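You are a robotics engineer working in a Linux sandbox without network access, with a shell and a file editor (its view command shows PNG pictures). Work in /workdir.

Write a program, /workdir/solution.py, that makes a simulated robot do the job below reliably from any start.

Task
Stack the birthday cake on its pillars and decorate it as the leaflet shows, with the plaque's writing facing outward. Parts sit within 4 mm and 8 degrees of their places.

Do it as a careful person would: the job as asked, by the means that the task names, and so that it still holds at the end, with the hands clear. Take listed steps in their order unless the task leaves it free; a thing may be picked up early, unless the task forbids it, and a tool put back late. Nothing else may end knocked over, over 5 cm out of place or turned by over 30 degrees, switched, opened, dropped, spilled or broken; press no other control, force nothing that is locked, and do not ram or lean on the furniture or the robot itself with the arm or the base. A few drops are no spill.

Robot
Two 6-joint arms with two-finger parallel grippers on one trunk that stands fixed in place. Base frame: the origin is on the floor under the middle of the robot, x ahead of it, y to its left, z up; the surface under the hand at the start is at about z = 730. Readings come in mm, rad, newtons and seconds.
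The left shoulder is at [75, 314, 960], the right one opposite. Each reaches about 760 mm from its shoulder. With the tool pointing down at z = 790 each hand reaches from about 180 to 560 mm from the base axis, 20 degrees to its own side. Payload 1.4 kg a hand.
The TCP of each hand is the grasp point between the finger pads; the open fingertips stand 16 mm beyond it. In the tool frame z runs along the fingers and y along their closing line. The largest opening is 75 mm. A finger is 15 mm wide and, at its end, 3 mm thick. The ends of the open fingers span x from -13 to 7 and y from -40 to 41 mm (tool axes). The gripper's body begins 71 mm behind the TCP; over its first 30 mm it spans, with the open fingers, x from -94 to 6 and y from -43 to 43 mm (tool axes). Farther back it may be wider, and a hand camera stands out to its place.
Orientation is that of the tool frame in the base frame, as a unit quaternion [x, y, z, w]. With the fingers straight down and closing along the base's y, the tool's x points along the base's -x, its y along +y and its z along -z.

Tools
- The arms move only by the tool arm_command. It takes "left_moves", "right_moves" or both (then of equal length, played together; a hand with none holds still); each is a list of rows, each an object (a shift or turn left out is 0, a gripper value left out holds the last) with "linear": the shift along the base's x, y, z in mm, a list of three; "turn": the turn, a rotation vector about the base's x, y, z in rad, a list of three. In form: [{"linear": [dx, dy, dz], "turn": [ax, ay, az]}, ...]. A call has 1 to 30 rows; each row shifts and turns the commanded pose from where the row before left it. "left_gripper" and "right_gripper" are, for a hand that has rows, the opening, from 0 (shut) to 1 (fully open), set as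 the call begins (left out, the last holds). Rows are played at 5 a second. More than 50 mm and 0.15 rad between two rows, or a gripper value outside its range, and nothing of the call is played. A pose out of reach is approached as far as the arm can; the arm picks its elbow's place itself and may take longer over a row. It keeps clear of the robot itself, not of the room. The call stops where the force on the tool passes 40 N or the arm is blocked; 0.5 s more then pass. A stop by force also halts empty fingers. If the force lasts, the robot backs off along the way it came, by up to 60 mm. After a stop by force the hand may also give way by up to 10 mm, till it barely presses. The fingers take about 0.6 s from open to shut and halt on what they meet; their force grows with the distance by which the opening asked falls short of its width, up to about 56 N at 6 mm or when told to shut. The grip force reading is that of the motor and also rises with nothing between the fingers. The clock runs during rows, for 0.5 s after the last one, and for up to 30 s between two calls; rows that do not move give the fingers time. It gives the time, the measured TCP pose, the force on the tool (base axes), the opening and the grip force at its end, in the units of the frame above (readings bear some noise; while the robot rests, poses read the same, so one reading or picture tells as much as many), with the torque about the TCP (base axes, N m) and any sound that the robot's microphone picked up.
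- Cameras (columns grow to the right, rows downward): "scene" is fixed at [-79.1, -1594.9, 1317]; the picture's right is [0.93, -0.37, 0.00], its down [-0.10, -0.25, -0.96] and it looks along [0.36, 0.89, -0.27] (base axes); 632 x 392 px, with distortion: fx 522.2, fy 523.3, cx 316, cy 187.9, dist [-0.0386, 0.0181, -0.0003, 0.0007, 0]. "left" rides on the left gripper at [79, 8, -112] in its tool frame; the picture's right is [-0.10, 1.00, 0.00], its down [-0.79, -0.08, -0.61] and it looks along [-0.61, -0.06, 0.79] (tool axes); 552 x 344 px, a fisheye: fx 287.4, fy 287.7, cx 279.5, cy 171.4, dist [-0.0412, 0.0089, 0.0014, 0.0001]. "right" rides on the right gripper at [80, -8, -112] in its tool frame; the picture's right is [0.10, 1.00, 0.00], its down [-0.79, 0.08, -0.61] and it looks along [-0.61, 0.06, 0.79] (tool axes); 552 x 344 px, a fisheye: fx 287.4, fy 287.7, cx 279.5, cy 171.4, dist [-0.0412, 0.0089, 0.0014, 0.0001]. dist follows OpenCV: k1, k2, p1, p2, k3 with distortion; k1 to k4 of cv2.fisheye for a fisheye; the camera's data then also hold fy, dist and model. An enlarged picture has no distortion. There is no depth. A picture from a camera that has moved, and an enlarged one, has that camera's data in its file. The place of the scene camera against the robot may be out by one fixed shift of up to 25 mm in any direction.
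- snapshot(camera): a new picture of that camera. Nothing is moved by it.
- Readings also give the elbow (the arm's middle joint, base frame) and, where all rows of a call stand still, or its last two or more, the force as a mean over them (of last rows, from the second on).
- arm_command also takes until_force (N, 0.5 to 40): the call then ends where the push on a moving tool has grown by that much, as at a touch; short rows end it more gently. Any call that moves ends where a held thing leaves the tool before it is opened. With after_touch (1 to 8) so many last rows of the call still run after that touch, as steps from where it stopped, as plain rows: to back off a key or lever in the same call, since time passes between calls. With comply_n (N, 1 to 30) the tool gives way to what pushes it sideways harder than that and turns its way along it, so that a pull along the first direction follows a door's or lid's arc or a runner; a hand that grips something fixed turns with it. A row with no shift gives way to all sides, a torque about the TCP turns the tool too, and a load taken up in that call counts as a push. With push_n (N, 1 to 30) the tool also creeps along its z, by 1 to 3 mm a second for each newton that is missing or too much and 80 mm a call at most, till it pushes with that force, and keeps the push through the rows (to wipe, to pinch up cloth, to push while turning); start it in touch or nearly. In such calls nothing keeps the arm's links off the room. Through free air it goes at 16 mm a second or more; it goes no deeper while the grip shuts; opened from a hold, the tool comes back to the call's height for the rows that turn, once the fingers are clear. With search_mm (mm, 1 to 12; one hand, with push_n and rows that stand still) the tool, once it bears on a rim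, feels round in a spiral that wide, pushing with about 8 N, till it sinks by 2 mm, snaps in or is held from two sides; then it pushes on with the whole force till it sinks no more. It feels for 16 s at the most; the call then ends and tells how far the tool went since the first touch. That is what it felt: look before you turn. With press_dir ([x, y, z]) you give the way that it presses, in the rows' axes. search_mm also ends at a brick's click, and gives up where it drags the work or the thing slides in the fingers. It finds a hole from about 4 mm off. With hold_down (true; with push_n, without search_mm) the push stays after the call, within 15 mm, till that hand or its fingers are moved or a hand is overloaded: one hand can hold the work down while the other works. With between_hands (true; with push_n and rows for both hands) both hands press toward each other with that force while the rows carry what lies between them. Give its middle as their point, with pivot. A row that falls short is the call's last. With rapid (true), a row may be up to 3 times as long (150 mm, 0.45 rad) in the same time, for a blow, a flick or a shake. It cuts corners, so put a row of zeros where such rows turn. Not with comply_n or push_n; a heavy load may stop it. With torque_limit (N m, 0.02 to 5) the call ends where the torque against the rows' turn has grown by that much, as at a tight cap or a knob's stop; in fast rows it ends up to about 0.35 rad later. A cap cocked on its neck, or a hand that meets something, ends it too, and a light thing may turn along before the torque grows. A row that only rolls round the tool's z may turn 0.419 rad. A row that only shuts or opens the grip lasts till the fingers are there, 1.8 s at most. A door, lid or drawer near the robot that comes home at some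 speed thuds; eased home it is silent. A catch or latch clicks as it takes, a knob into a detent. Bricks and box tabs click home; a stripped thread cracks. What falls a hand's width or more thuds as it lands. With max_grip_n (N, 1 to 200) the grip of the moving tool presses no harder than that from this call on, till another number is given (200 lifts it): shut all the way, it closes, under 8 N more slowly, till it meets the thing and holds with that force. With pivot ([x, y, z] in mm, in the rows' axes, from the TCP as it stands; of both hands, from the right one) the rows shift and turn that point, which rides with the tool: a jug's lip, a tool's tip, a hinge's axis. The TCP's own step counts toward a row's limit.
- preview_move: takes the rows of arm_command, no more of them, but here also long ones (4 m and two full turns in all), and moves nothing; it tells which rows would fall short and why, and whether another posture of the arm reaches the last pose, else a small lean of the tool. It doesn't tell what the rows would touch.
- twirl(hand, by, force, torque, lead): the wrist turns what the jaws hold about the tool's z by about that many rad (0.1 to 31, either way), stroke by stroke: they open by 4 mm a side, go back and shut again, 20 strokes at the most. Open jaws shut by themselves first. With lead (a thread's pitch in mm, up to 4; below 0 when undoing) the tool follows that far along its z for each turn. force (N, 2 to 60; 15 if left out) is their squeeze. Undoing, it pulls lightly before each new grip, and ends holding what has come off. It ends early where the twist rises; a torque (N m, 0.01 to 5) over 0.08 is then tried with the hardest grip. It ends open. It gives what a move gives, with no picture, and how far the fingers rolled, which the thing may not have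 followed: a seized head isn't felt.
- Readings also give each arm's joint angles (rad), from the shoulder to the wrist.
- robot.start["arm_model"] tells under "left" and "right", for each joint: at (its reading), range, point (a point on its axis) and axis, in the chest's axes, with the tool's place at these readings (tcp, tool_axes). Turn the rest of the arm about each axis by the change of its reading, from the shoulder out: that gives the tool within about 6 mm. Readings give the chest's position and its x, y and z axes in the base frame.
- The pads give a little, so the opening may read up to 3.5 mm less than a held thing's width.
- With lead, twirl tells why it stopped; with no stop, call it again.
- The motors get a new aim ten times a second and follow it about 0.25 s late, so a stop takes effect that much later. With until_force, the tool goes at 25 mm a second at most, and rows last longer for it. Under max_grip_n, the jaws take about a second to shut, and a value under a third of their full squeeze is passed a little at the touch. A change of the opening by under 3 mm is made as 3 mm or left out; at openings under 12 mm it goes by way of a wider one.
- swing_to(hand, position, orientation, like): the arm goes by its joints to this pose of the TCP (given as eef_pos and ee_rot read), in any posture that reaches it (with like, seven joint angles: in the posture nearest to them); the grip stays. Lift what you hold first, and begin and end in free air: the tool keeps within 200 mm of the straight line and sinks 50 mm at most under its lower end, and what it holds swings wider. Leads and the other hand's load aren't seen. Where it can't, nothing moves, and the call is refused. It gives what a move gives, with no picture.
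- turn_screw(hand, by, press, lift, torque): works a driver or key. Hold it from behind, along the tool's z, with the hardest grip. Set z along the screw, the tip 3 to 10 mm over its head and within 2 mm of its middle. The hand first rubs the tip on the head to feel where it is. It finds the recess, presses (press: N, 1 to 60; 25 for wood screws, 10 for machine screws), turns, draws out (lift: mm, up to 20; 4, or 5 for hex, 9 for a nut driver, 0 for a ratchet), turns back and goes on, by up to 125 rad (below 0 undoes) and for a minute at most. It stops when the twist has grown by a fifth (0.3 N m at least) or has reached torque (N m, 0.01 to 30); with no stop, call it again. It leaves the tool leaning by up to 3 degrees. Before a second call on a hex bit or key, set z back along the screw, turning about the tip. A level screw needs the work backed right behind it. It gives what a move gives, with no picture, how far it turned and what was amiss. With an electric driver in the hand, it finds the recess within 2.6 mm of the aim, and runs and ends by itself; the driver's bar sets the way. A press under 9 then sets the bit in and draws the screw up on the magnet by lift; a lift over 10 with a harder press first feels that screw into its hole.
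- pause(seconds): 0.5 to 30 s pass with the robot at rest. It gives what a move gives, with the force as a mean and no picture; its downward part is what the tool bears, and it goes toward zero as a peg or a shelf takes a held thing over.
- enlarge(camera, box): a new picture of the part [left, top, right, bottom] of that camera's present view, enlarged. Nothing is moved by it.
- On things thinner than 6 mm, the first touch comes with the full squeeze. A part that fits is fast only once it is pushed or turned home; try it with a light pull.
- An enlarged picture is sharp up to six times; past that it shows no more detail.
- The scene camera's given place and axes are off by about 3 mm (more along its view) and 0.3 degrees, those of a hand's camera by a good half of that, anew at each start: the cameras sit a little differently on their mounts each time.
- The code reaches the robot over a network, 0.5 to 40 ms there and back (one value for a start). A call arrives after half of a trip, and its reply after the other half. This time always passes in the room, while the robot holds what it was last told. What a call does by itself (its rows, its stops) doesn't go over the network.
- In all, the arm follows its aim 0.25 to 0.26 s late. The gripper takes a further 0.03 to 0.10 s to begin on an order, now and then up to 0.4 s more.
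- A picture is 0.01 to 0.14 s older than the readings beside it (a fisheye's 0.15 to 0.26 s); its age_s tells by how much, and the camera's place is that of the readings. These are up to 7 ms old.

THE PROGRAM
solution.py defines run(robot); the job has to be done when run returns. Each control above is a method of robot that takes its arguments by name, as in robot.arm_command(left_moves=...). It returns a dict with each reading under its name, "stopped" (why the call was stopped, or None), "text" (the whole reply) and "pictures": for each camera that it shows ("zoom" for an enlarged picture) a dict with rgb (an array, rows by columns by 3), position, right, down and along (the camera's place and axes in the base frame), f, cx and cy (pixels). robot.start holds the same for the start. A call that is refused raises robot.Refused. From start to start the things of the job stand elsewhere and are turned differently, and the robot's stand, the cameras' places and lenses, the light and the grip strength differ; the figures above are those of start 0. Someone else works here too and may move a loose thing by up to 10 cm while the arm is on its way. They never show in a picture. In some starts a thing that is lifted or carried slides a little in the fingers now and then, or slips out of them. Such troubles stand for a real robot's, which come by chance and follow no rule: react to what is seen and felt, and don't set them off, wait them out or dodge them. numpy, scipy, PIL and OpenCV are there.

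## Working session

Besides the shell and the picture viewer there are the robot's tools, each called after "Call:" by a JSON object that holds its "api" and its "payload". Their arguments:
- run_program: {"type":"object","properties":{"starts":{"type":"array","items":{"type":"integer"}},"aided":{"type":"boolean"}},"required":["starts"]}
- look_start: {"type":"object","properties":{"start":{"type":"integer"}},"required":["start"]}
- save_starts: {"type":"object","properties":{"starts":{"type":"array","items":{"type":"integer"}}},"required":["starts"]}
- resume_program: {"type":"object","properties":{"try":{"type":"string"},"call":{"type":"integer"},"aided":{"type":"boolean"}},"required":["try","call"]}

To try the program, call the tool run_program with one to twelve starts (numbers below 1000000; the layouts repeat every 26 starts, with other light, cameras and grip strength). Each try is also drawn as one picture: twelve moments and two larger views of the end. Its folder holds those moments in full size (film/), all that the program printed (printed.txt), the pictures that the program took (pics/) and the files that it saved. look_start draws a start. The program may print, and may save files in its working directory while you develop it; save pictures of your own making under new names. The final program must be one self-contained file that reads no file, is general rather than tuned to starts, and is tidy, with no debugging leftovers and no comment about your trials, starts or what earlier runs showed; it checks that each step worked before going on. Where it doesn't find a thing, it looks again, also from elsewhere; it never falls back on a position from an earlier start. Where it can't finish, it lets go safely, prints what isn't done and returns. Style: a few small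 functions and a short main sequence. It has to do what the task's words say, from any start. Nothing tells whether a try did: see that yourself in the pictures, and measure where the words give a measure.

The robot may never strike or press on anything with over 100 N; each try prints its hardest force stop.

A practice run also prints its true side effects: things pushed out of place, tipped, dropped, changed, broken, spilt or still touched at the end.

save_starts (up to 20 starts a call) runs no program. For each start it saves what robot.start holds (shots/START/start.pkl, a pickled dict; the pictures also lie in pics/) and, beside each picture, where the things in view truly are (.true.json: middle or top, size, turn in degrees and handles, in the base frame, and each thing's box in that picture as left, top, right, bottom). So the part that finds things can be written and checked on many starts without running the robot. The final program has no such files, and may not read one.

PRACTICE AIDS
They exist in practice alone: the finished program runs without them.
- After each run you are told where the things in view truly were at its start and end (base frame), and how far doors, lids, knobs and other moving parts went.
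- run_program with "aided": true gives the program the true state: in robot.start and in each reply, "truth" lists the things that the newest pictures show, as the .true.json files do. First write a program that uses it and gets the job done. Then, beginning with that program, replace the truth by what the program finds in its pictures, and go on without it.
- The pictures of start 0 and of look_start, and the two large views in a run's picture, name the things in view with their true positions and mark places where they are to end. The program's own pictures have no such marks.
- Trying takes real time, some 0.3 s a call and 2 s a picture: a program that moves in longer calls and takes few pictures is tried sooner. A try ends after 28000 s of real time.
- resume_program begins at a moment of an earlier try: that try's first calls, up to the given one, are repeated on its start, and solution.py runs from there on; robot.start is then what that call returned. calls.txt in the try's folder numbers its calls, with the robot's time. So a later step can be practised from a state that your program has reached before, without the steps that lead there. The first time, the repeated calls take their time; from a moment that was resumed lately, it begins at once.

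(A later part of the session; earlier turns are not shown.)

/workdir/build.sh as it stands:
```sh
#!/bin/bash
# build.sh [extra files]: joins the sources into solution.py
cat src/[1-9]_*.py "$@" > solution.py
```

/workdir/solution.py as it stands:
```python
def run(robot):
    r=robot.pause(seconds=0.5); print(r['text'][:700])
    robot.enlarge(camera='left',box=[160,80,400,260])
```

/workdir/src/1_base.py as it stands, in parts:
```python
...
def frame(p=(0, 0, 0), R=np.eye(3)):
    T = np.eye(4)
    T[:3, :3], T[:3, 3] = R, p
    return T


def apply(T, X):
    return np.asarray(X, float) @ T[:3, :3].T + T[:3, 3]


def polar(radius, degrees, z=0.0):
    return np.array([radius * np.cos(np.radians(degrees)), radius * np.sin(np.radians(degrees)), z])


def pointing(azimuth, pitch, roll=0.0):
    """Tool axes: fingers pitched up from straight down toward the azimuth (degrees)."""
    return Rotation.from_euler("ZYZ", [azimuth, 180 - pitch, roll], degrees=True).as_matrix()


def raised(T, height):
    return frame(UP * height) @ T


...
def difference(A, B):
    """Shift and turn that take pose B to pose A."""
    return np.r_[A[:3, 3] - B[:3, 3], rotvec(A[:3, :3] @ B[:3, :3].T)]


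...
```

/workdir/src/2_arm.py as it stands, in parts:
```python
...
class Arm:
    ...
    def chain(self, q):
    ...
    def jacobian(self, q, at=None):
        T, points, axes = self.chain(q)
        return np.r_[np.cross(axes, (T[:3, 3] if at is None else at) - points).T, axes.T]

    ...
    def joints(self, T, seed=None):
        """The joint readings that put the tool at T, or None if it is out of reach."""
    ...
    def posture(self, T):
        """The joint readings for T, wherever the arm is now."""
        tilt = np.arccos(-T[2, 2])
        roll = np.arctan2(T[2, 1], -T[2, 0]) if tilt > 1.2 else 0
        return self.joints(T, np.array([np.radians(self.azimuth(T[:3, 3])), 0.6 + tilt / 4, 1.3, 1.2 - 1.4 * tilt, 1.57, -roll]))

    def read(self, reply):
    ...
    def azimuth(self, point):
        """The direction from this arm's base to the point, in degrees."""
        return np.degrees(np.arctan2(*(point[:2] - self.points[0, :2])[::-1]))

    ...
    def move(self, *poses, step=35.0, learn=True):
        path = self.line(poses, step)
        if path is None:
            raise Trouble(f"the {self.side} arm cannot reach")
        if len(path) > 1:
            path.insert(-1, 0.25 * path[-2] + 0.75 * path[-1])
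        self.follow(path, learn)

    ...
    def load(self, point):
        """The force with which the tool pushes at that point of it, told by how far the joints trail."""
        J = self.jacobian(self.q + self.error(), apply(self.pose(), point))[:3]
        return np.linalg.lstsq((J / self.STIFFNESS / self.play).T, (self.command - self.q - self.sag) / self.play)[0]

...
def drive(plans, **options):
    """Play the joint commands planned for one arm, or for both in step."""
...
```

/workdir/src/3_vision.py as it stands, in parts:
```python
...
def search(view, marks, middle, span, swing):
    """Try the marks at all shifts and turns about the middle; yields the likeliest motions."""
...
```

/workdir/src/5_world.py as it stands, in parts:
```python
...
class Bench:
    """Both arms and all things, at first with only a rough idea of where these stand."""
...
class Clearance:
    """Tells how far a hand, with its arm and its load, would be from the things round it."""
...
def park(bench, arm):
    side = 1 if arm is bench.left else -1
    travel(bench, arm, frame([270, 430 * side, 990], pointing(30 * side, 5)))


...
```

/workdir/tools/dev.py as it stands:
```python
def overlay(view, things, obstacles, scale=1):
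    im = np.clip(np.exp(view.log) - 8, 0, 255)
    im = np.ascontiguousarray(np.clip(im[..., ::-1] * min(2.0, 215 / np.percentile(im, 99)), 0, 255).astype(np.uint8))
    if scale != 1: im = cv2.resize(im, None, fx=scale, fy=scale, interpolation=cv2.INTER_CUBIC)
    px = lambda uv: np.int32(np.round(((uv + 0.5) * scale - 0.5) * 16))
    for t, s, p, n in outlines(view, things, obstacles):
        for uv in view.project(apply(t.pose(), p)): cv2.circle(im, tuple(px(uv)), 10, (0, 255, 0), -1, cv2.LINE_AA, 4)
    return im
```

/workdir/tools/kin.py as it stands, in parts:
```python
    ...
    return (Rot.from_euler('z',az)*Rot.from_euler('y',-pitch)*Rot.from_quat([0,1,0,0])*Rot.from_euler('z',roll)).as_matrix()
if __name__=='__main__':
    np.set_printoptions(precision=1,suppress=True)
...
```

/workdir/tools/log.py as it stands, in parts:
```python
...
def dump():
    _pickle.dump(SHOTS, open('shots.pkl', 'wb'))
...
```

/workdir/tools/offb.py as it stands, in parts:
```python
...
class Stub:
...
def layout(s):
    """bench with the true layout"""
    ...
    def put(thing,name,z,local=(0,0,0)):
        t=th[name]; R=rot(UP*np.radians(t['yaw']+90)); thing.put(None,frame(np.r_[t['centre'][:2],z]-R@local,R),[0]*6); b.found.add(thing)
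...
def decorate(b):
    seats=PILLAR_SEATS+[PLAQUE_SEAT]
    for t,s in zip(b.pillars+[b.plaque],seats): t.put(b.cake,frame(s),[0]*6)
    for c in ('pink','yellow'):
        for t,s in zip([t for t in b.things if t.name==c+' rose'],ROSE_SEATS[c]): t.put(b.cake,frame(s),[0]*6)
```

View /workdir/view/m1.png

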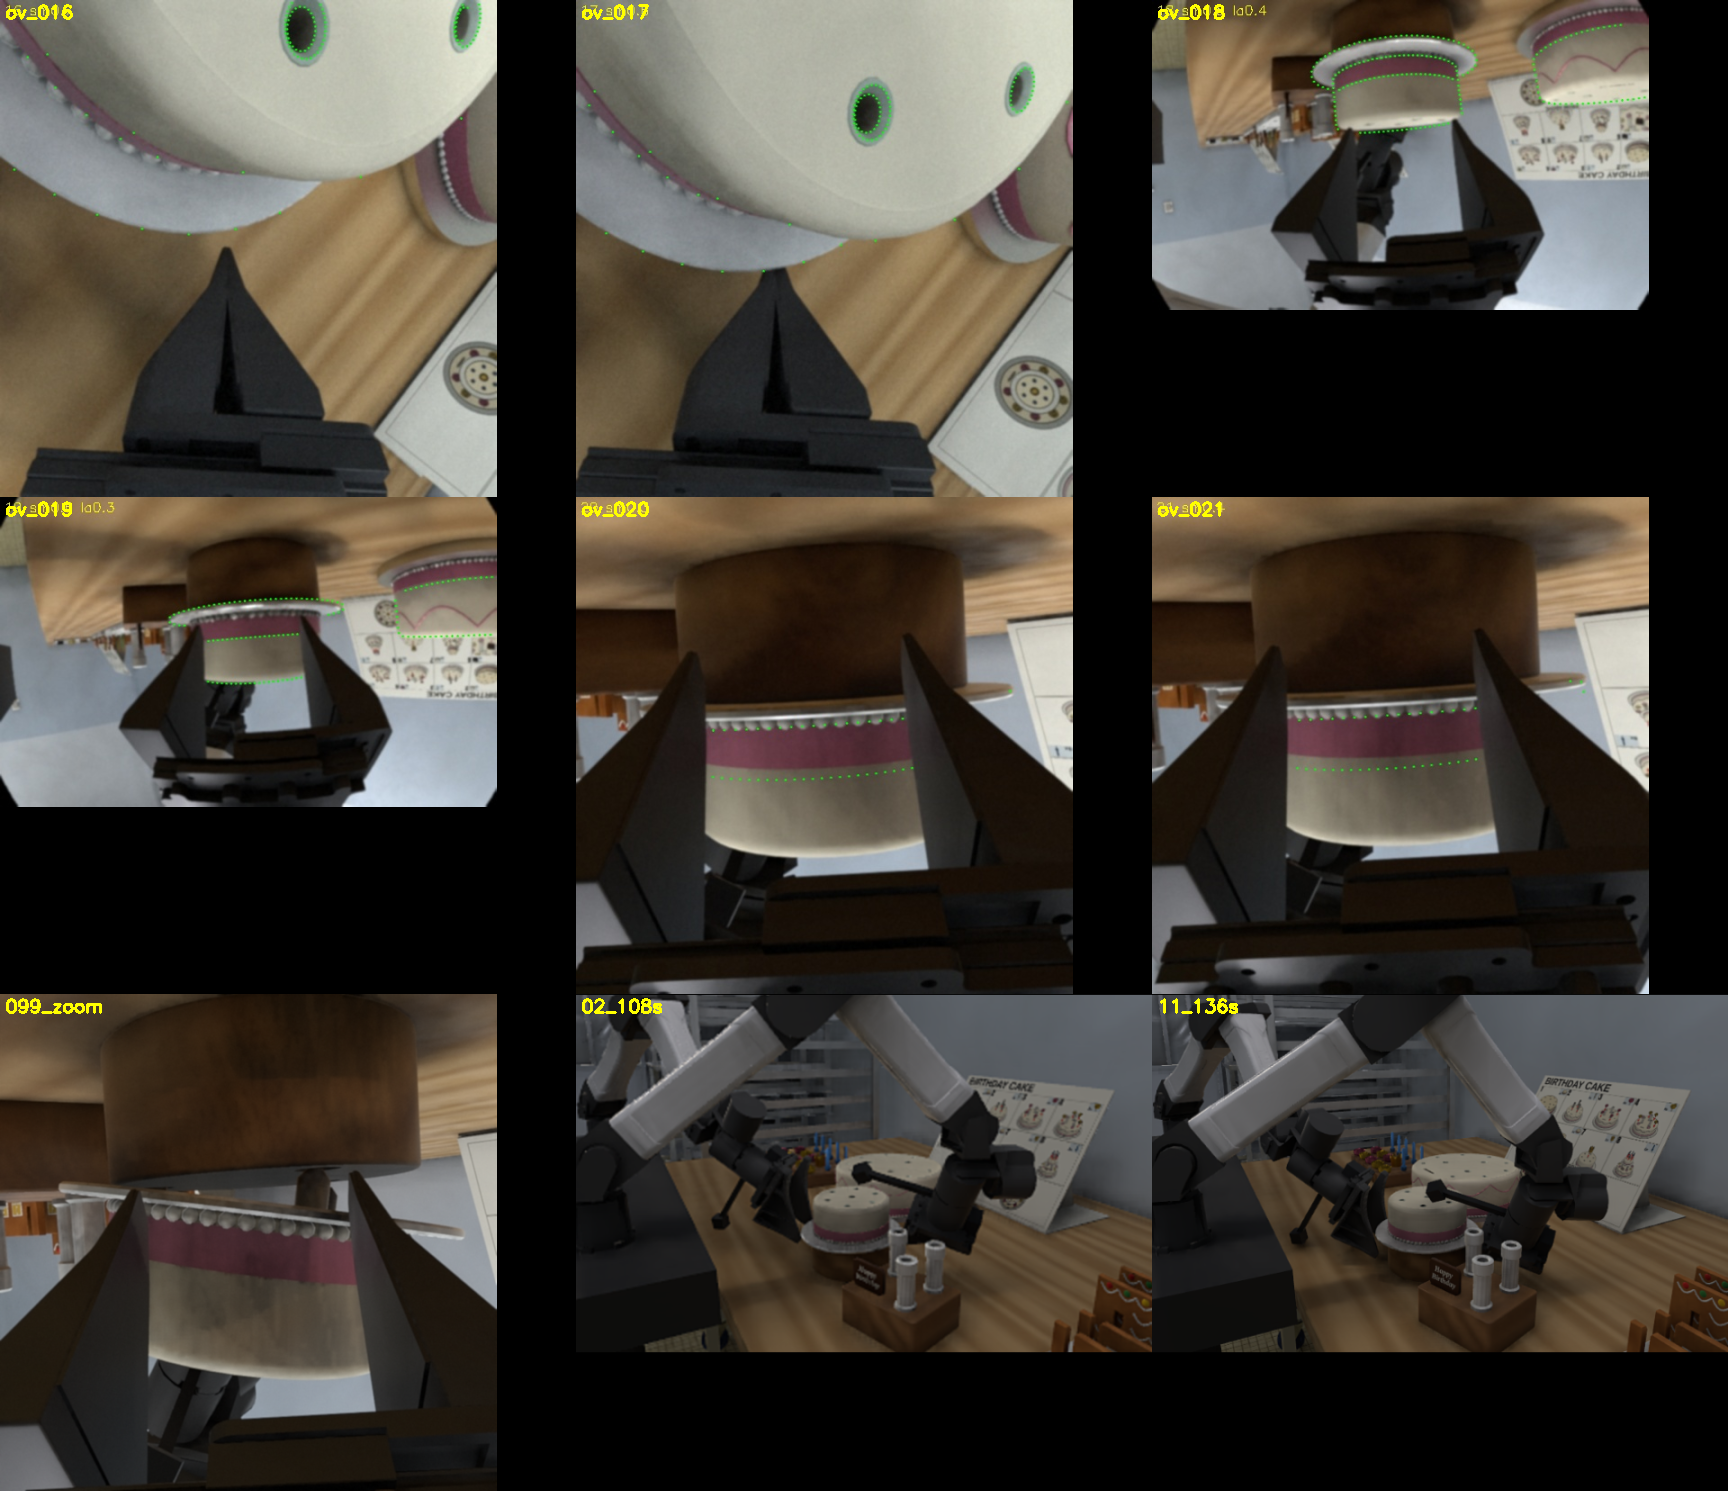

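```bash
cd /workdir; cat /tmp/r3.py; cat tools/tab.py | head -30; ls shots; python3 - <<'E'
import json,glob
for s in range(26):
    th={}
    for c in ('scene','right','left'):
        try:
            for t in json.load(open(f'shots/{s}/pics/000_{c}.true.json'))['things']: th[t['name']]=t
        except Exception as e: pass
    print(s,[ (k[:7],th[k]['centre'][:2],th[k]['yaw']+90) for k in ('large cake tier','small cake tier','gold crown') if k in th])
E
```

```text
exec(open('tools/offb.py').read()); exec(open('/tmp/cradle.py').read())
b=layout(12); decorate(b); L,R=b.left,b.right
L.q=L.posture(frame([270,430,990],pointing(30,5))); R.q=R.posture(frame([270,-430,990],pointing(-30,5)))
b.found.add(b.block)
for cx,cy,dx in ((410,-35,0),(410,-35,-20),(430,-35,-20),(410,15,0)):
  b.cake.put(None,frame([cx,cy,820]),[0]*6); b.stand.put(None,frame([cx+dx,cy-220,785]),[0]*6)
  b.block.put(None,frame([cx+dx+20,cy-220-150,779]),[0]*6)
  print('cake',cx,cy,dx)
  for B in (125,135,145):
    row=[]
    for a,opts in ((L,[dict(pitch=50),dict(pitch=55)]),(R,[dict(lean=l,forward=f) for l,f in ((20,15),(20,25),(15,30),(10,30))])):
      for o in opts:
        G=cradle_poses(b,B,**o)[a][0]; room=Clearance(b,a,66 if a is L else 0,but=[b.tier])
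        r=[]
        for T in (frame(b.tier.pose()[:3,3]),frame(b.tier.pose()[:3,3]+UP*70),frame([cx,cy,942],rot(UP*0.2)),frame([cx,cy,970],rot(-UP*0.2))):
            q=a.posture(T@G); r.append('    --     ' if q is None else '%.1f,%4.1f/%2.0f'%(q[2],q[3],room.at(q)))
        print(' ',B,a.side,o,' | '.join(r))
import json,pickle,numpy as np
for s in range(26):
    th={}
    for c in ('scene','right','left'):
        for t in json.load(open(f'shots/{s}/pics/000_{c}.true.json'))['things']:
            th[(t['name'],tuple(t['centre']))]=t
    d=pickle.load(open(f'shots/{s}/start.pkl','rb'))
    out=f"{s:2d} "
    names={}
    for (n,c),t in th.items(): names.setdefault(n,[]).append(t)
    for n in names:
        if 'rose' in n or 'candle' in n: out+=f" {n[:4]}x{len(names[n])}"
    for n in names:
        if not('rose' in n or 'candle' in n):
            for t in names[n]: out+=f" | {n[:6]} {[int(v) for v in t['centre']]} {t['yaw']:.0f}"
    print(out, 'L',np.round(d['left_eef_pos']),'R',np.round(d['right_eef_pos']), 'cam',np.round(d['pictures']['scene']['position']),round(d['pictures']['scene']['f']))
0
1
10
11
12
13
14
15
16
17
18
19
2
20
21
22
23
24
25
3
4
5
6
7
8
9
0 [('large c', [571.0, -36.0], -6.0), ('small c', [558.0, -297.0], -5.0), ('gold cr', [484.0, 226.0], 12.0)]
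1 [('large c', [588.0, -30.0], -3.0), ('small c', [442.0, -281.0], 1.0), ('gold cr', [509.0, 232.0], -12.0)]
2 [('large c', [587.0, -20.0], 1.0), ('small c', [552.0, -265.0], 0.0), ('gold cr', [504.0, 217.0], 2.0)]
3 [('large c', [610.0, -39.0], 3.0), ('small c', [564.0, -293.0], -4.0), ('gold cr', [557.0, 224.0], -1.0)]
4 [('large c', [604.0, -46.0], 1.0), ('small c', [551.0, -301.0], 0.0), ('gold cr', [506.0, 207.0], 18.0)]
5 [('large c', [603.0, -34.0], -5.0), ('small c', [535.0, -290.0], 0.0), ('gold cr', [529.0, 261.0], 2.0)]
6 [('large c', [617.0, -34.0], -3.0), ('small c', [500.0, -295.0], -3.0), ('gold cr', [471.0, 228.0], -11.0)]
7 [('large c', [566.0, -34.0], 6.0), ('small c', [550.0, -293.0], 3.0), ('gold cr', [519.0, 237.0], 28.0)]
8 [('large c', [590.0, -30.0], 4.0), ('small c', [526.0, -300.0], 2.0), ('gold cr', [497.0, 236.0], -13.0)]
9 [('large c', [591.0, -44.0], 2.0), ('small c', [535.0, -290.0], 0.0), ('gold cr', [496.0, 218.0], -18.0)]
10 [('large c', [582.0, -37.0], 2.0), ('small c', [597.0, -290.0], -6.0), ('gold cr', [550.0, 218.0], 12.0)]
11 [('large c', [569.0, -39.0], -1.0), ('small c', [525.0, -292.0], 2.0), ('gold cr', [547.0, 227.0], 7.0)]
12 [('large c', [630.0, -40.0], -4.0), ('small c', [558.0, -297.0], -3.0), ('gold cr', [527.0, 219.0], -11.0)]
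13 [('large c', [642.0, 8.0], 0.0), ('small c', [554.0, -243.0], 3.0), ('gold cr', [460.0, 271.0], -23.0)]
14 [('large c', [604.0, -24.0], 0.0), ('small c', [464.0, -289.0], -5.0), ('gold cr', [529.0, 252.0], -6.0)]
15 [('large c', [604.0, -35.0], 5.0), ('small c', [527.0, -297.0], -1.0), ('gold cr', [569.0, 252.0], 15.0)]
16 [('large c', [633.0, -30.0], 1.0), ('small c', [580.0, -296.0], 0.0), ('gold cr', [544.0, 220.0], 6.0)]
17 [('large c', [585.0, -43.0], 2.0), ('small c', [528.0, -294.0], 4.0), ('gold cr', [518.0, 195.0], 2.0)]
18 [('large c', [586.0, -26.0], 3.0), ('small c', [416.0, -292.0], -4.0), ('gold cr', [506.0, 259.0], 23.0)]
19 [('large c', [616.0, -25.0], 3.0), ('small c', [581.0, -278.0], 3.0), ('gold cr', [496.0, 253.0], 3.0)]
20 [('large c', [636.0, -35.0], 6.0), ('small c', [535.0, -292.0], 2.0), ('gold cr', [508.0, 248.0], -6.0)]
21 [('large c', [613.0, 25.0], 0.0), ('small c', [561.0, -234.0], 4.0), ('gold cr', [451.0, 276.0], -20.0)]
22 [('large c', [646.0, 15.0], 5.0), ('small c', [511.0, -252.0], 0.0), ('gold cr', [492.0, 264.0], 2.0)]
23 [('large c', [571.0, 24.0], -2.0), ('small c', [594.0, -242.0], -3.0), ('gold cr', [467.0, 268.0], -3.0)]
24 [('large c', [671.0, -29.0], -1.0), ('small c', [513.0, -284.0], -5.0), ('gold cr', [513.0, 233.0], 22.0)]
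25 [('large c', [601.0, 6.0], 3.0), ('small c', [603.0, -249.0], 0.0), ('gold cr', [507.0, 288.0], 8.0)]
```

```bash
cd /workdir; cat > /tmp/s1.py <<'E'
exec(open('tools/offb.py').read())
b=layout(12); decorate(b); L,R=b.left,b.right
L.q=L.posture(frame([270,430,990],pointing(30,5))); R.q=R.posture(frame([270,-430,990],pointing(-30,5)))
def slot(B,pitch,roll,gap=12):
    Rm=pointing(B+180,pitch,roll); side=-np.sign(Rm[2,1]); c=np.array([-2,side*gap/2,4.])
    return frame(polar(84,B,PLATE_BOTTOM)-Rm@c,Rm),c
def ik(a,T):
    az=np.radians(a.azimuth(T[:3,3]))
    for j5 in (1.57,0.7,2.4):
        for j6 in (0,1.4,-1.4):
            q=a.joints(T,np.array([az,0.8,1.4,0.3,j5,j6]))
            if q is not None: return q
def lagof(a,q,c,F):
    J=a.jacobian(q,apply(a.fk(q),c)); dq=J[:3].T@F/a.STIFFNESS; dq=dq+np.sign(dq)*a.play*0.85
    return norm(a.jacobian(q)[:3]@dq), norm(a.jacobian(q)[3:]@dq)
if __name__=='__main__':
  print(L.range)
  for (cx,cy),(tx,ty) in (((420,-35),(400,-255)),((440,-35),(340,-235)),((340,-35),(550,-100))):
    b.cake.put(None,frame([cx,cy,820]),[0]*6); b.stand.put(None,frame([tx,ty,785]),[0]*6)
    print('cake',cx,cy,'tier',tx,ty)
    for B in (75,90,105,120,135):
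      for a in (L,R):
        room=Clearance(b,a,14,but=[b.tier]); Ba=B if a is L else B-180
        for roll in (90,-90):
          out=[]
          for pitch in (50,60,70):
            G,c=slot(Ba,pitch,roll); r=[]
            for p in ([tx,ty,844],[tx,ty,960],[cx,cy,942]):
                q=ik(a,frame(p)@G); r.append('     --      ' if q is None else '%.1f,%4.1f/%2.0f/%2.0f'%(q[2],q[3],room.at(q),lagof(a,q,c,3*UP-polar(2.5,Ba))[0]))
            out.append(' '.join(r))
          if any('/' in o for o in out): print(' %3d %s %3d'%(B,a.side[0],roll),' | '.join(out))
E
python3 /tmp/s1.py
```

```text
[[-2.58  3.02]
 [-1.54  2.06]
 [ 0.03  3.05]
 [-1.54  1.54]
 [ 0.03  3.11]
 [-2.06  2.06]]
cake 420 -35 tier 400 -255
  75 l -90 0.5, 0.8/-24/51      --       1.1, 1.1/21/37 | 0.8, 0.4/-27/50 0.6, 0.7/30/48 1.1, 1.0/23/37 | 0.9, 0.1/-33/46 0.9, 0.3/24/45 1.1, 1.1/24/36
  75 r  90 1.8, 0.8/ 3/28 1.7, 1.2/30/29 2.1, 0.3/ 6/35 | 1.7, 1.0/ 5/28 1.6, 1.3/30/29 2.2, 0.1/ 8/33 | 1.6, 1.2/ 7/27      --       2.3,-0.3/10/29
  90 l  90      --            --            --       | 1.8,-0.5/-27/69 1.8,-0.2/16/67      --       | 1.9,-0.8/-27/66 1.9,-0.5/ 6/65      --      
  90 l -90 1.3, 0.1/-25/56 1.2, 0.4/27/53 1.7, 0.5/12/37 | 1.4,-0.2/-27/54 1.4, 0.1/16/52 1.8, 0.4/15/35 | 1.5,-0.5/-41/51 1.5,-0.3/ 6/49 1.9, 0.1/15/33
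  90 r  90 1.4, 1.2/ 3/30      --       1.7, 0.7/12/34 | 1.3, 1.4/ 5/30      --       1.7, 0.6/15/32 |      --            --       1.8, 0.6/15/31
 105 l  90 1.8,-0.4/-24/74 1.7,-0.0/30/70      --       | 1.9,-0.7/-27/73 1.9,-0.4/21/71      --       | 2.0,-1.0/-27/70 2.0,-0.7/19/69 2.6,-0.8/10/50
 105 l -90 1.6,-0.2/-33/64 1.5, 0.1/24/60 2.0, 0.1/ 6/41 | 1.7,-0.5/-27/62 1.7,-0.2/15/59 2.2,-0.2/ 8/38 | 1.8,-0.9/-27/59 1.9,-0.6/ 4/57 2.3,-0.6/10/34
 105 r  90      --            --       1.2, 1.2/21/35 |      --            --       1.1, 1.3/23/35 |      --            --            --      
 120 l  90 1.8,-0.4/-9/72 1.7,-0.0/30/68 2.5,-0.3/ 5/62 | 1.9,-0.7/-11/71 1.9,-0.4/30/68 2.6,-0.7/ 7/61 | 2.0,-1.1/-13/69 2.0,-0.7/30/67      --      
 120 l -90 1.8,-0.4/-25/71 1.7,-0.0/21/67 2.3,-0.2/ 5/49 | 1.9,-0.7/-28/70 1.9,-0.4/12/67 2.4,-0.5/ 7/46 | 2.0,-1.0/-27/67 2.0,-0.7/ 3/65 2.6,-0.9/ 8/42
 135 l  90 1.7,-0.3/-4/65 1.6, 0.1/30/61 2.5,-0.3/ 6/59 | 1.8,-0.6/-13/64 1.8,-0.3/30/61 2.6,-0.7/ 8/58 | 1.9,-0.9/-24/61 1.9,-0.6/30/59      --      
 135 l -90 1.8,-0.4/-24/74 1.8,-0.0/30/70 2.5,-0.3/ 7/57 | 2.0,-0.7/-27/73 1.9,-0.4/26/71 2.6,-0.7/ 9/56 | 2.0,-1.1/-27/71 2.1,-0.7/21/69      --      
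cake 440 -35 tier 340 -235
  75 l -90 1.2, 0.3/-30/49 1.1, 0.6/24/46 0.9, 1.2/21/38 | 1.4, 0.1/-27/46 1.3, 0.3/15/45 0.9, 1.2/23/38 | 1.5,-0.3/-35/42 1.5,-0.0/ 4/42 0.9, 1.2/24/38
  75 r  90 2.1, 0.7/ 3/26 2.0, 1.1/30/26 2.0, 0.3/ 6/36 | 2.0, 0.8/ 5/26 2.0, 1.2/30/26 2.1, 0.1/ 8/34 | 1.9, 1.1/ 7/25 1.9, 1.4/29/25 2.2,-0.2/10/30
  90 l  90      --            --            --       | 2.1,-0.7/-23/66 2.1,-0.3/30/65      --       | 2.1,-1.0/-25/63 2.2,-0.7/30/62      --      
  90 l -90 1.7,-0.1/-25/54 1.6, 0.2/22/51 1.5, 0.6/12/38 | 1.8,-0.4/-27/51 1.7,-0.1/12/50 1.6, 0.4/15/37 | 1.8,-0.8/-34/48 1.9,-0.5/ 3/47 1.7, 0.2/15/34
  90 r  90 1.8, 1.0/ 3/29 1.7, 1.4/30/29 1.6, 0.8/12/35 | 1.7, 1.2/ 5/29      --       1.6, 0.7/15/34 | 1.5, 1.4/ 7/28      --       1.6, 0.6/15/33
 105 l  90 2.1,-0.5/ 1/71 2.0,-0.1/30/67      --       | 2.2,-0.9/-7/69 2.2,-0.5/30/68      --       | 2.2,-1.2/-13/66 2.3,-0.8/30/66 2.5,-0.8/10/50
 105 l -90 1.9,-0.4/-24/62 1.8,-0.0/30/59 1.9, 0.2/ 6/42 | 2.0,-0.7/-27/60 2.0,-0.4/21/58 2.1,-0.1/ 8/39 | 2.1,-1.1/-27/56 2.1,-0.7/16/55 2.2,-0.5/10/35
 105 r  90 1.5, 1.3/ 3/31      --       1.0, 1.3/21/36 |      --            --       0.9, 1.4/23/37 |      --            --            --      
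 120 l  90 2.0,-0.5/-2/67 2.0,-0.1/25/63 2.4,-0.3/ 5/62 | 2.1,-0.8/-27/65 2.1,-0.5/18/63 2.6,-0.6/ 7/61 | 2.2,-1.2/-36/62 2.2,-0.8/12/61 2.7,-1.1/ 8/58
 120 l -90 2.1,-0.5/-19/69 2.0,-0.1/30/65 2.2,-0.1/ 5/49 | 2.2,-0.9/-21/67 2.1,-0.5/30/66 2.4,-0.5/ 7/46 | 2.2,-1.2/-21/64 2.3,-0.8/23/64 2.5,-0.9/ 8/42
 135 l  90 1.9,-0.3/-20/59 1.8, 0.0/13/56 2.4,-0.3/ 6/61 | 2.0,-0.7/-39/57 1.9,-0.3/ 6/55 2.6,-0.7/ 8/60 | 2.0,-1.0/-66/53 2.1,-0.7/-3/52 2.7,-1.1/10/57
 135 l -90 2.1,-0.5/-32/70 2.0,-0.1/30/67 2.4,-0.3/ 7/57 | 2.2,-0.8/-39/69 2.1,-0.4/30/67 2.5,-0.7/ 9/56 | 2.2,-1.2/-36/66 2.3,-0.8/23/65 2.7,-1.1/10/53
cake 340 -35 tier 550 -100
  75 l -90      --            --       1.7, 0.8/21/33 |      --            --       1.7, 0.7/23/32 |      --            --       1.7, 0.7/24/31
  75 r  90 1.4, 0.5/ 3/41 1.2, 0.8/30/39 2.4, 0.2/ 6/33 | 1.4, 0.4/ 5/39 1.3, 0.7/30/38 2.5,-0.1/ 8/29 | 1.5, 0.2/ 7/36 1.4, 0.5/30/36 2.6,-0.4/10/25
  90 l -90      --            --       2.1, 0.3/12/34 | 0.7, 0.6/ 5/47 0.5, 0.9/30/46 2.2, 0.1/15/32 | 0.9, 0.2/ 2/45 0.8, 0.5/30/44 2.3,-0.2/15/28
  90 r  90      --            --       2.1, 0.5/12/30 |      --            --       2.1, 0.5/15/28 |      --            --       2.2, 0.3/15/26
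 105 l  90      --            --            --       |      --            --            --       | 1.9,-0.8/-20/62 1.9,-0.5/30/61      --      
 105 l -90 1.3, 0.2/ 3/53 1.2, 0.5/30/50 2.4,-0.0/ 6/40 | 1.4,-0.1/-3/51 1.4, 0.2/30/49 2.5,-0.4/ 8/36 | 1.5,-0.5/-5/47 1.5,-0.2/30/46 2.6,-0.8/10/32
 105 r  90      --            --       1.7, 1.0/21/30 |      --            --       1.7, 1.0/23/30 |      --            --       1.6, 1.2/24/30
 120 l  90 1.9,-0.4/-24/72 1.8,-0.0/27/69      --       | 2.0,-0.7/-27/71 2.0,-0.3/18/69      --       | 2.1,-1.1/-27/68 2.1,-0.7/11/67      --      
 120 l -90 1.7,-0.2/ 3/60 1.6, 0.1/30/57 2.6,-0.3/ 5/49 | 1.8,-0.5/-9/58 1.7,-0.2/30/56      --       | 1.8,-0.9/-16/55 1.9,-0.6/30/53      --      
 120 r  90      --            --       1.3, 1.4/30/33 |      --            --            --       |      --            --            --      
 135 l  90 1.9,-0.5/-25/72 1.9,-0.1/21/68 2.7,-0.3/ 6/52 | 2.0,-0.8/-27/71 2.0,-0.4/12/68      --       | 2.1,-1.1/-27/68 2.1,-0.8/ 3/67      --      
 135 l -90 1.9,-0.4/-17/68 1.8,-0.0/30/64      --       | 2.0,-0.7/-22/66 2.0,-0.4/30/64      --       | 2.0,-1.1/-23/63 2.1,-0.7/30/62      --      
```

```bash
cd /workdir; cat > /tmp/s2.py <<'E'
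import sys
exec(open('tools/offb.py').read())
from scipy.optimize import differential_evolution
b=layout(17); decorate(b); L,R=b.left,b.right
L.q=L.posture(frame([270,430,990],pointing(30,5))); R.q=R.posture(frame([270,-430,990],pointing(-30,5)))
b.block.put(None,frame([375,-415,779]),[0]*6); b.found.add(b.block)
def slot(B,phi,psi,roll,gap=11):
    Rm=pointing(B+180,90-phi,roll); side=-np.sign(Rm[2,1]); n=-side*Rm[:,1]
    Rm=rot(n*np.radians(psi))@Rm
    c=np.array([-3,side*gap/2,16.5-(11-6.5*abs(np.sin(np.radians(psi))))/np.cos(np.radians(psi))])
    return frame(polar(84,B,PLATE_BOTTOM)-Rm@c,Rm),c
def aik(a,T):
    """closed-form seed"""
    w=apply(T,[-44,0,-186.]); az=np.radians(a.azimuth(w)); z=rot(-UP*az)@T[:3,2]
    j5=np.pi/2+np.arcsin(z[1])*SG; tilt=np.arctan2(z[0],-z[2])
    best=None
    for j6 in (0,1.4,-1.4):
        q=np.array([az,0.8,1.4,1.0-tilt,j5,j6]); e=norm(difference(T,a.fk(q))[3:])
        if best is None or e<best[0]: best=(e,q)
    return a.joints(T,best[1])
q=L.zero.copy(); q[4]+=0.3; SG=np.sign((rot(-UP*q[0])@L.fk(q)[:3,2])[1])
def lagof(a,q,c,F):
    J=a.jacobian(q,apply(a.fk(q),c)); dq=J[:3].T@F/a.STIFFNESS; dq=dq+np.sign(dq)*a.play*0.85
    return norm(a.jacobian(q)[:3]@dq),q+dq
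def pts(a,gap=14):
    return np.concatenate([s.points+[0,y,0] for t,y in zip(a.body+[a.camera],(gap/2,-gap/2,0,0)) for s in t.solids])
P=pts(L)[::2]
def cyl(X,c,r,z0,z1): return np.maximum(norm(X[:,:2]-c[:2],axis=1)-r,np.maximum(z0-X[:,2],X[:,2]-z1))
def gap(a,q,C,tier):
    T,J,_=a.chain(q); X=apply(T,P); K=np.r_[np.linspace(J[4],J[3],3),np.linspace(J[3],J[2],6)[1:]]
    X=np.r_[X,K]; rad=np.r_[np.zeros(len(P)),np.full(len(K),45)]
    C=np.array(C); far=norm(X-T[:3,3],axis=1)>30
    d=[X[:,2]-730,np.maximum(X[:,0]-150,np.maximum(820-X[:,2],X[:,2]-900)),cyl(X,C,120,730,820),cyl(X,C,140,730,742),cyl(X,C,110,730,841),np.where(far,cyl(X,C,62,730,883),99),
       np.maximum(np.abs(X[:,:2]-C-[-92,0])-[3,26],(X[:,2]-854)[:,None]).max(1),
       cyl(X,np.array([375,-415]),75,730,779),np.maximum(np.abs(X[:,:2]-[518,247])-[76,130],(X[:,2]-762)[:,None]).max(1),
       np.maximum(np.abs(X[:,:2]-[543,247])-[33,112],(X[:,2]-822)[:,None]).max(1),np.where(far,cyl(X,tier,63,tier[2]-55,tier[2])+3,99)]
    return (np.min(d,0)-rad).min()
def hand(a,C,Tt,B,phi,psi,roll,show=False):
    G,c=slot(B,phi,psi,roll); m=[]
    for p in (np.r_[Tt,844],np.r_[Tt,965],np.r_[C,970],np.r_[C,942]):
        q=aik(a,frame(p)@G)
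        if q is None: return -5+len(m)*0.2
        l,qc=lagof(a,q,c,3*UP-polar(1+3*np.tan(np.radians(phi))*0.7,B)); g=gap(a,q,C,p)
        jm=min(np.minimum(qc-a.range[:,0],a.range[:,1]-qc).min(),np.minimum(q-a.range[:,0],a.range[:,1]-q).min())
        m.append(min((g-5)/10,(70-l)/15,(jm-0.1)/0.15,(min(q[2],qc[2])-0.5)/0.3,(2.7-q[2])/0.2))
        if show: print('   ',a.side,p,q,'gap %.0f lag %.0f jm %.2f'%(g,l,jm))
    return min(m)
def score(x,rl,rr,dmax,show=False):
    C,Tt=x[:2],x[2:4]
    pen=min((norm(C-Tt)-210)/5,(dmax-norm(C-[60,300]))/10+1.2,(norm(Tt-[375,-415])-150)/10,(norm(C-[375,-415])-225)/10)
    if pen<0: return 10-pen
    return -min(pen+1,hand(L,C,Tt,x[4],x[5],x[6],rl,show),hand(R,C,Tt,x[4]-180,x[7],x[8],rr,show))
if __name__=='__main__':
  name,rl,rr,dmax=sys.argv[1],*map(float,sys.argv[2:5])
  tb={'side':[(270,480),(-330,-170)],'front':[(270,330),(-200,0)],'back':[(480,600),(-220,0)]}[name]
  bd=[(300,400) if name=='back' else (380,540),(-90,-25)]+tb+[(70,150),(12,35),(-45,45),(12,35),(-45,45)]
  r=differential_evolution(score,bd,args=(rl,rr,dmax),popsize=8,maxiter=70,seed=1,polish=False,tol=0)
  print(sys.argv[1:],'margin %.2f'%-r.fun,r.x.round(0)); score(r.x,rl,rr,dmax,True)
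E
export OMP_NUM_THREADS=1 OPENBLAS_NUM_THREADS=1
time (printf "side -90 90 520\nside 90 90 520\nfront -90 90 545\nback -90 90 500\n" | xargs -P2 -L1 python3 /tmp/s2.py)
```

```text
['side', '90', '90', '520'] margin -1.79 [ 462.  -38.  408. -247.   94.   25.   44.   27.  -31.]
    left [ 408.33 -247.34  844.  ] [ 1.12  1.08  1.86 -1.03  1.99 -1.74] gap -13 lag 61 jm 0.30
    left [ 408.33 -247.34  965.  ] [ 1.12  0.7   1.94 -0.73  1.99 -1.74] gap 21 lag 59 jm 0.30
    left [462.27 -37.69 970.  ] [ 0.64  0.38  2.55 -1.04  1.53 -1.89] gap 21 lag 57 jm 0.14
    left [462.27 -37.69 942.  ] [ 0.64  0.51  2.55 -1.18  1.53 -1.89] gap 15 lag 56 jm 0.14
    right [ 408.33 -247.34  844.  ] [-0.53  0.81  1.93  0.44  0.4  -0.29] gap -5 lag 26 jm 0.30
    right [ 408.33 -247.34  965.  ] [-0.53  0.5   1.85  0.82  0.4  -0.29] gap 34 lag 29 jm 0.30
    right [462.27 -37.69 970.  ] [ 0.07  0.38  2.15 -0.31  0.7   0.78] gap 34 lag 36 jm 0.61
    right [462.27 -37.69 942.  ] [ 0.07  0.46  2.18 -0.42  0.7   0.78] gap 33 lag 36 jm 0.61
['side', '-90', '90', '520'] margin 0.22 [ 479.  -27.  361. -211.  101.   33.   44.   34.  -14.]
    left [ 361.45 -210.87  844.  ] [ 1.07  0.81  2.22 -1.    2.06  1.38] gap 7 lag 66 jm 0.43
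    left [ 361.45 -210.87  965.  ] [ 1.07  0.39  2.21 -0.57  2.06  1.38] gap 8 lag 65 jm 0.65
    left [478.85 -26.92 970.  ] [ 0.44  0.25  2.4  -0.68  1.48  1.12] gap 27 lag 58 jm 0.65
    left [478.85 -26.92 942.  ] [ 0.44  0.35  2.43 -0.81  1.48  1.12] gap 27 lag 58 jm 0.62
    right [ 361.45 -210.87  844.  ] [-0.38  0.84  1.75  0.94  0.63 -0.63] gap 8 lag 28 jm 0.53
    right [ 361.45 -210.87  965.  ] [-0.38  0.58  1.65  1.3   0.63 -0.63] gap 31 lag 29 jm 0.16
    right [478.85 -26.92 970.  ] [0.11 0.73 1.36 0.73 0.61 0.22] gap 31 lag 38 jm 0.50
    right [478.85 -26.92 942.  ] [0.11 0.77 1.42 0.64 0.61 0.22] gap 31 lag 38 jm 0.50
['front', '-90', '90', '545'] margin 1.69 [501. -26. 293. -72. 104.  33. -19.  30. -17.]
    left [292.78 -71.79 844.  ] [ 0.5   0.64  2.36 -0.39  0.65  0.84] gap 23 lag 33 jm 0.56
    left [292.78 -71.79 965.  ] [0.5  0.22 2.28 0.12 0.65 0.84] gap 25 lag 32 jm 0.56
    left [501.35 -25.51 970.  ] [0.21 0.94 1.03 1.04 0.55 0.35] gap 25 lag 38 jm 0.44
    left [501.35 -25.51 942.  ] [0.21 0.98 1.09 0.95 0.55 0.35] gap 25 lag 38 jm 0.44
    right [292.78 -71.79 844.  ] [-0.01  0.58  2.36  0.07  0.5  -0.01] gap 33 lag 23 jm 0.39
    right [292.78 -71.79 965.  ] [-0.01  0.18  2.25  0.58  0.5  -0.01] gap 33 lag 25 jm 0.39
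    right [501.35 -25.51 970.  ] [0.09 0.88 1.14 0.82 0.52 0.18] gap 33 lag 39 jm 0.41
    right [501.35 -25.51 942.  ] [0.09 0.91 1.19 0.73 0.52 0.18] gap 33 lag 38 jm 0.41
['back', '-90', '90', '500'] margin 1.60 [ 302.  -75.  508. -142.  104.   30.  -15.   28.  -22.]
    left [ 508.44 -142.15  844.  ] [0.42 1.19 1.16 0.22 0.61 0.82] gap 22 lag 46 jm 0.52
    left [ 508.44 -142.15  965.  ] [0.42 0.96 1.09 0.51 0.61 0.82] gap 28 lag 43 jm 0.52
    left [301.7  -74.71 970.  ] [ 0.49  0.2   2.33 -0.05  0.65  0.91] gap 28 lag 32 jm 0.56
    left [301.7  -74.71 942.  ] [ 0.49  0.29  2.37 -0.17  0.65  0.91] gap 28 lag 32 jm 0.56
    right [ 508.44 -142.15  844.  ] [-0.16  1.15  1.15  0.8   0.46 -0.16] gap 23 lag 36 jm 0.35
    right [ 508.44 -142.15  965.  ] [-0.16  0.96  1.03  1.12  0.46 -0.16] gap 35 lag 37 jm 0.35
    right [301.7  -74.71 970.  ] [-0.04  0.12  2.33  0.41  0.48  0.11] gap 35 lag 25 jm 0.37
    right [301.7  -74.71 942.  ] [-0.04  0.2   2.38  0.28  0.48  0.11] gap 33 lag 24 jm 0.37
real	6m33.641s
user	11m22.369s
sys	0m0.754s
```

```bash
cd /workdir
cat > /tmp/e1.py <<'E'
def run(robot):
    import pickle
    bench=Bench(robot); rng=np.random.default_rng(1); log=[]
    park(bench,bench.right)
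    a=bench.left
    for p in ([400,60,1000],[470,-20,1000]):
        T=frame(p,pointing(a.azimuth(np.array(p)),28))
        a.move(raised(T,30)); a.move(T,step=10); a.move(raised(T,30),step=10); a.move(T,step=10)
        print('sag',a.sag*1000,'play',a.play*1000)
        for n in range(60):
            step=np.zeros(6)
            if n%3==2: step[1]=rng.choice([-1,1])*rng.uniform(0.004,0.02)
            else:
                step[0]=rng.uniform(-0.008,0.008); step[3]=rng.uniform(-0.015,0.015)
            q0=a.q.copy(); c0=a.command.copy(); way=np.sign(step)
            c=q0+step+a.sag+way*a.play
            drive({a:[q0+a.sag+0.8*way*a.play,c,c,c]})
            log.append((p,step,q0,c0,c,a.q.copy(),a.sag.copy(),a.play.copy()))
            if n<12: print((step*1000),(a.q-q0)*1000)
    pickle.dump(log,open('log.pkl','wb'))
E
./build.sh tools/dev.py tools/log.py /tmp/e1.py
```

```text
(no output)
```

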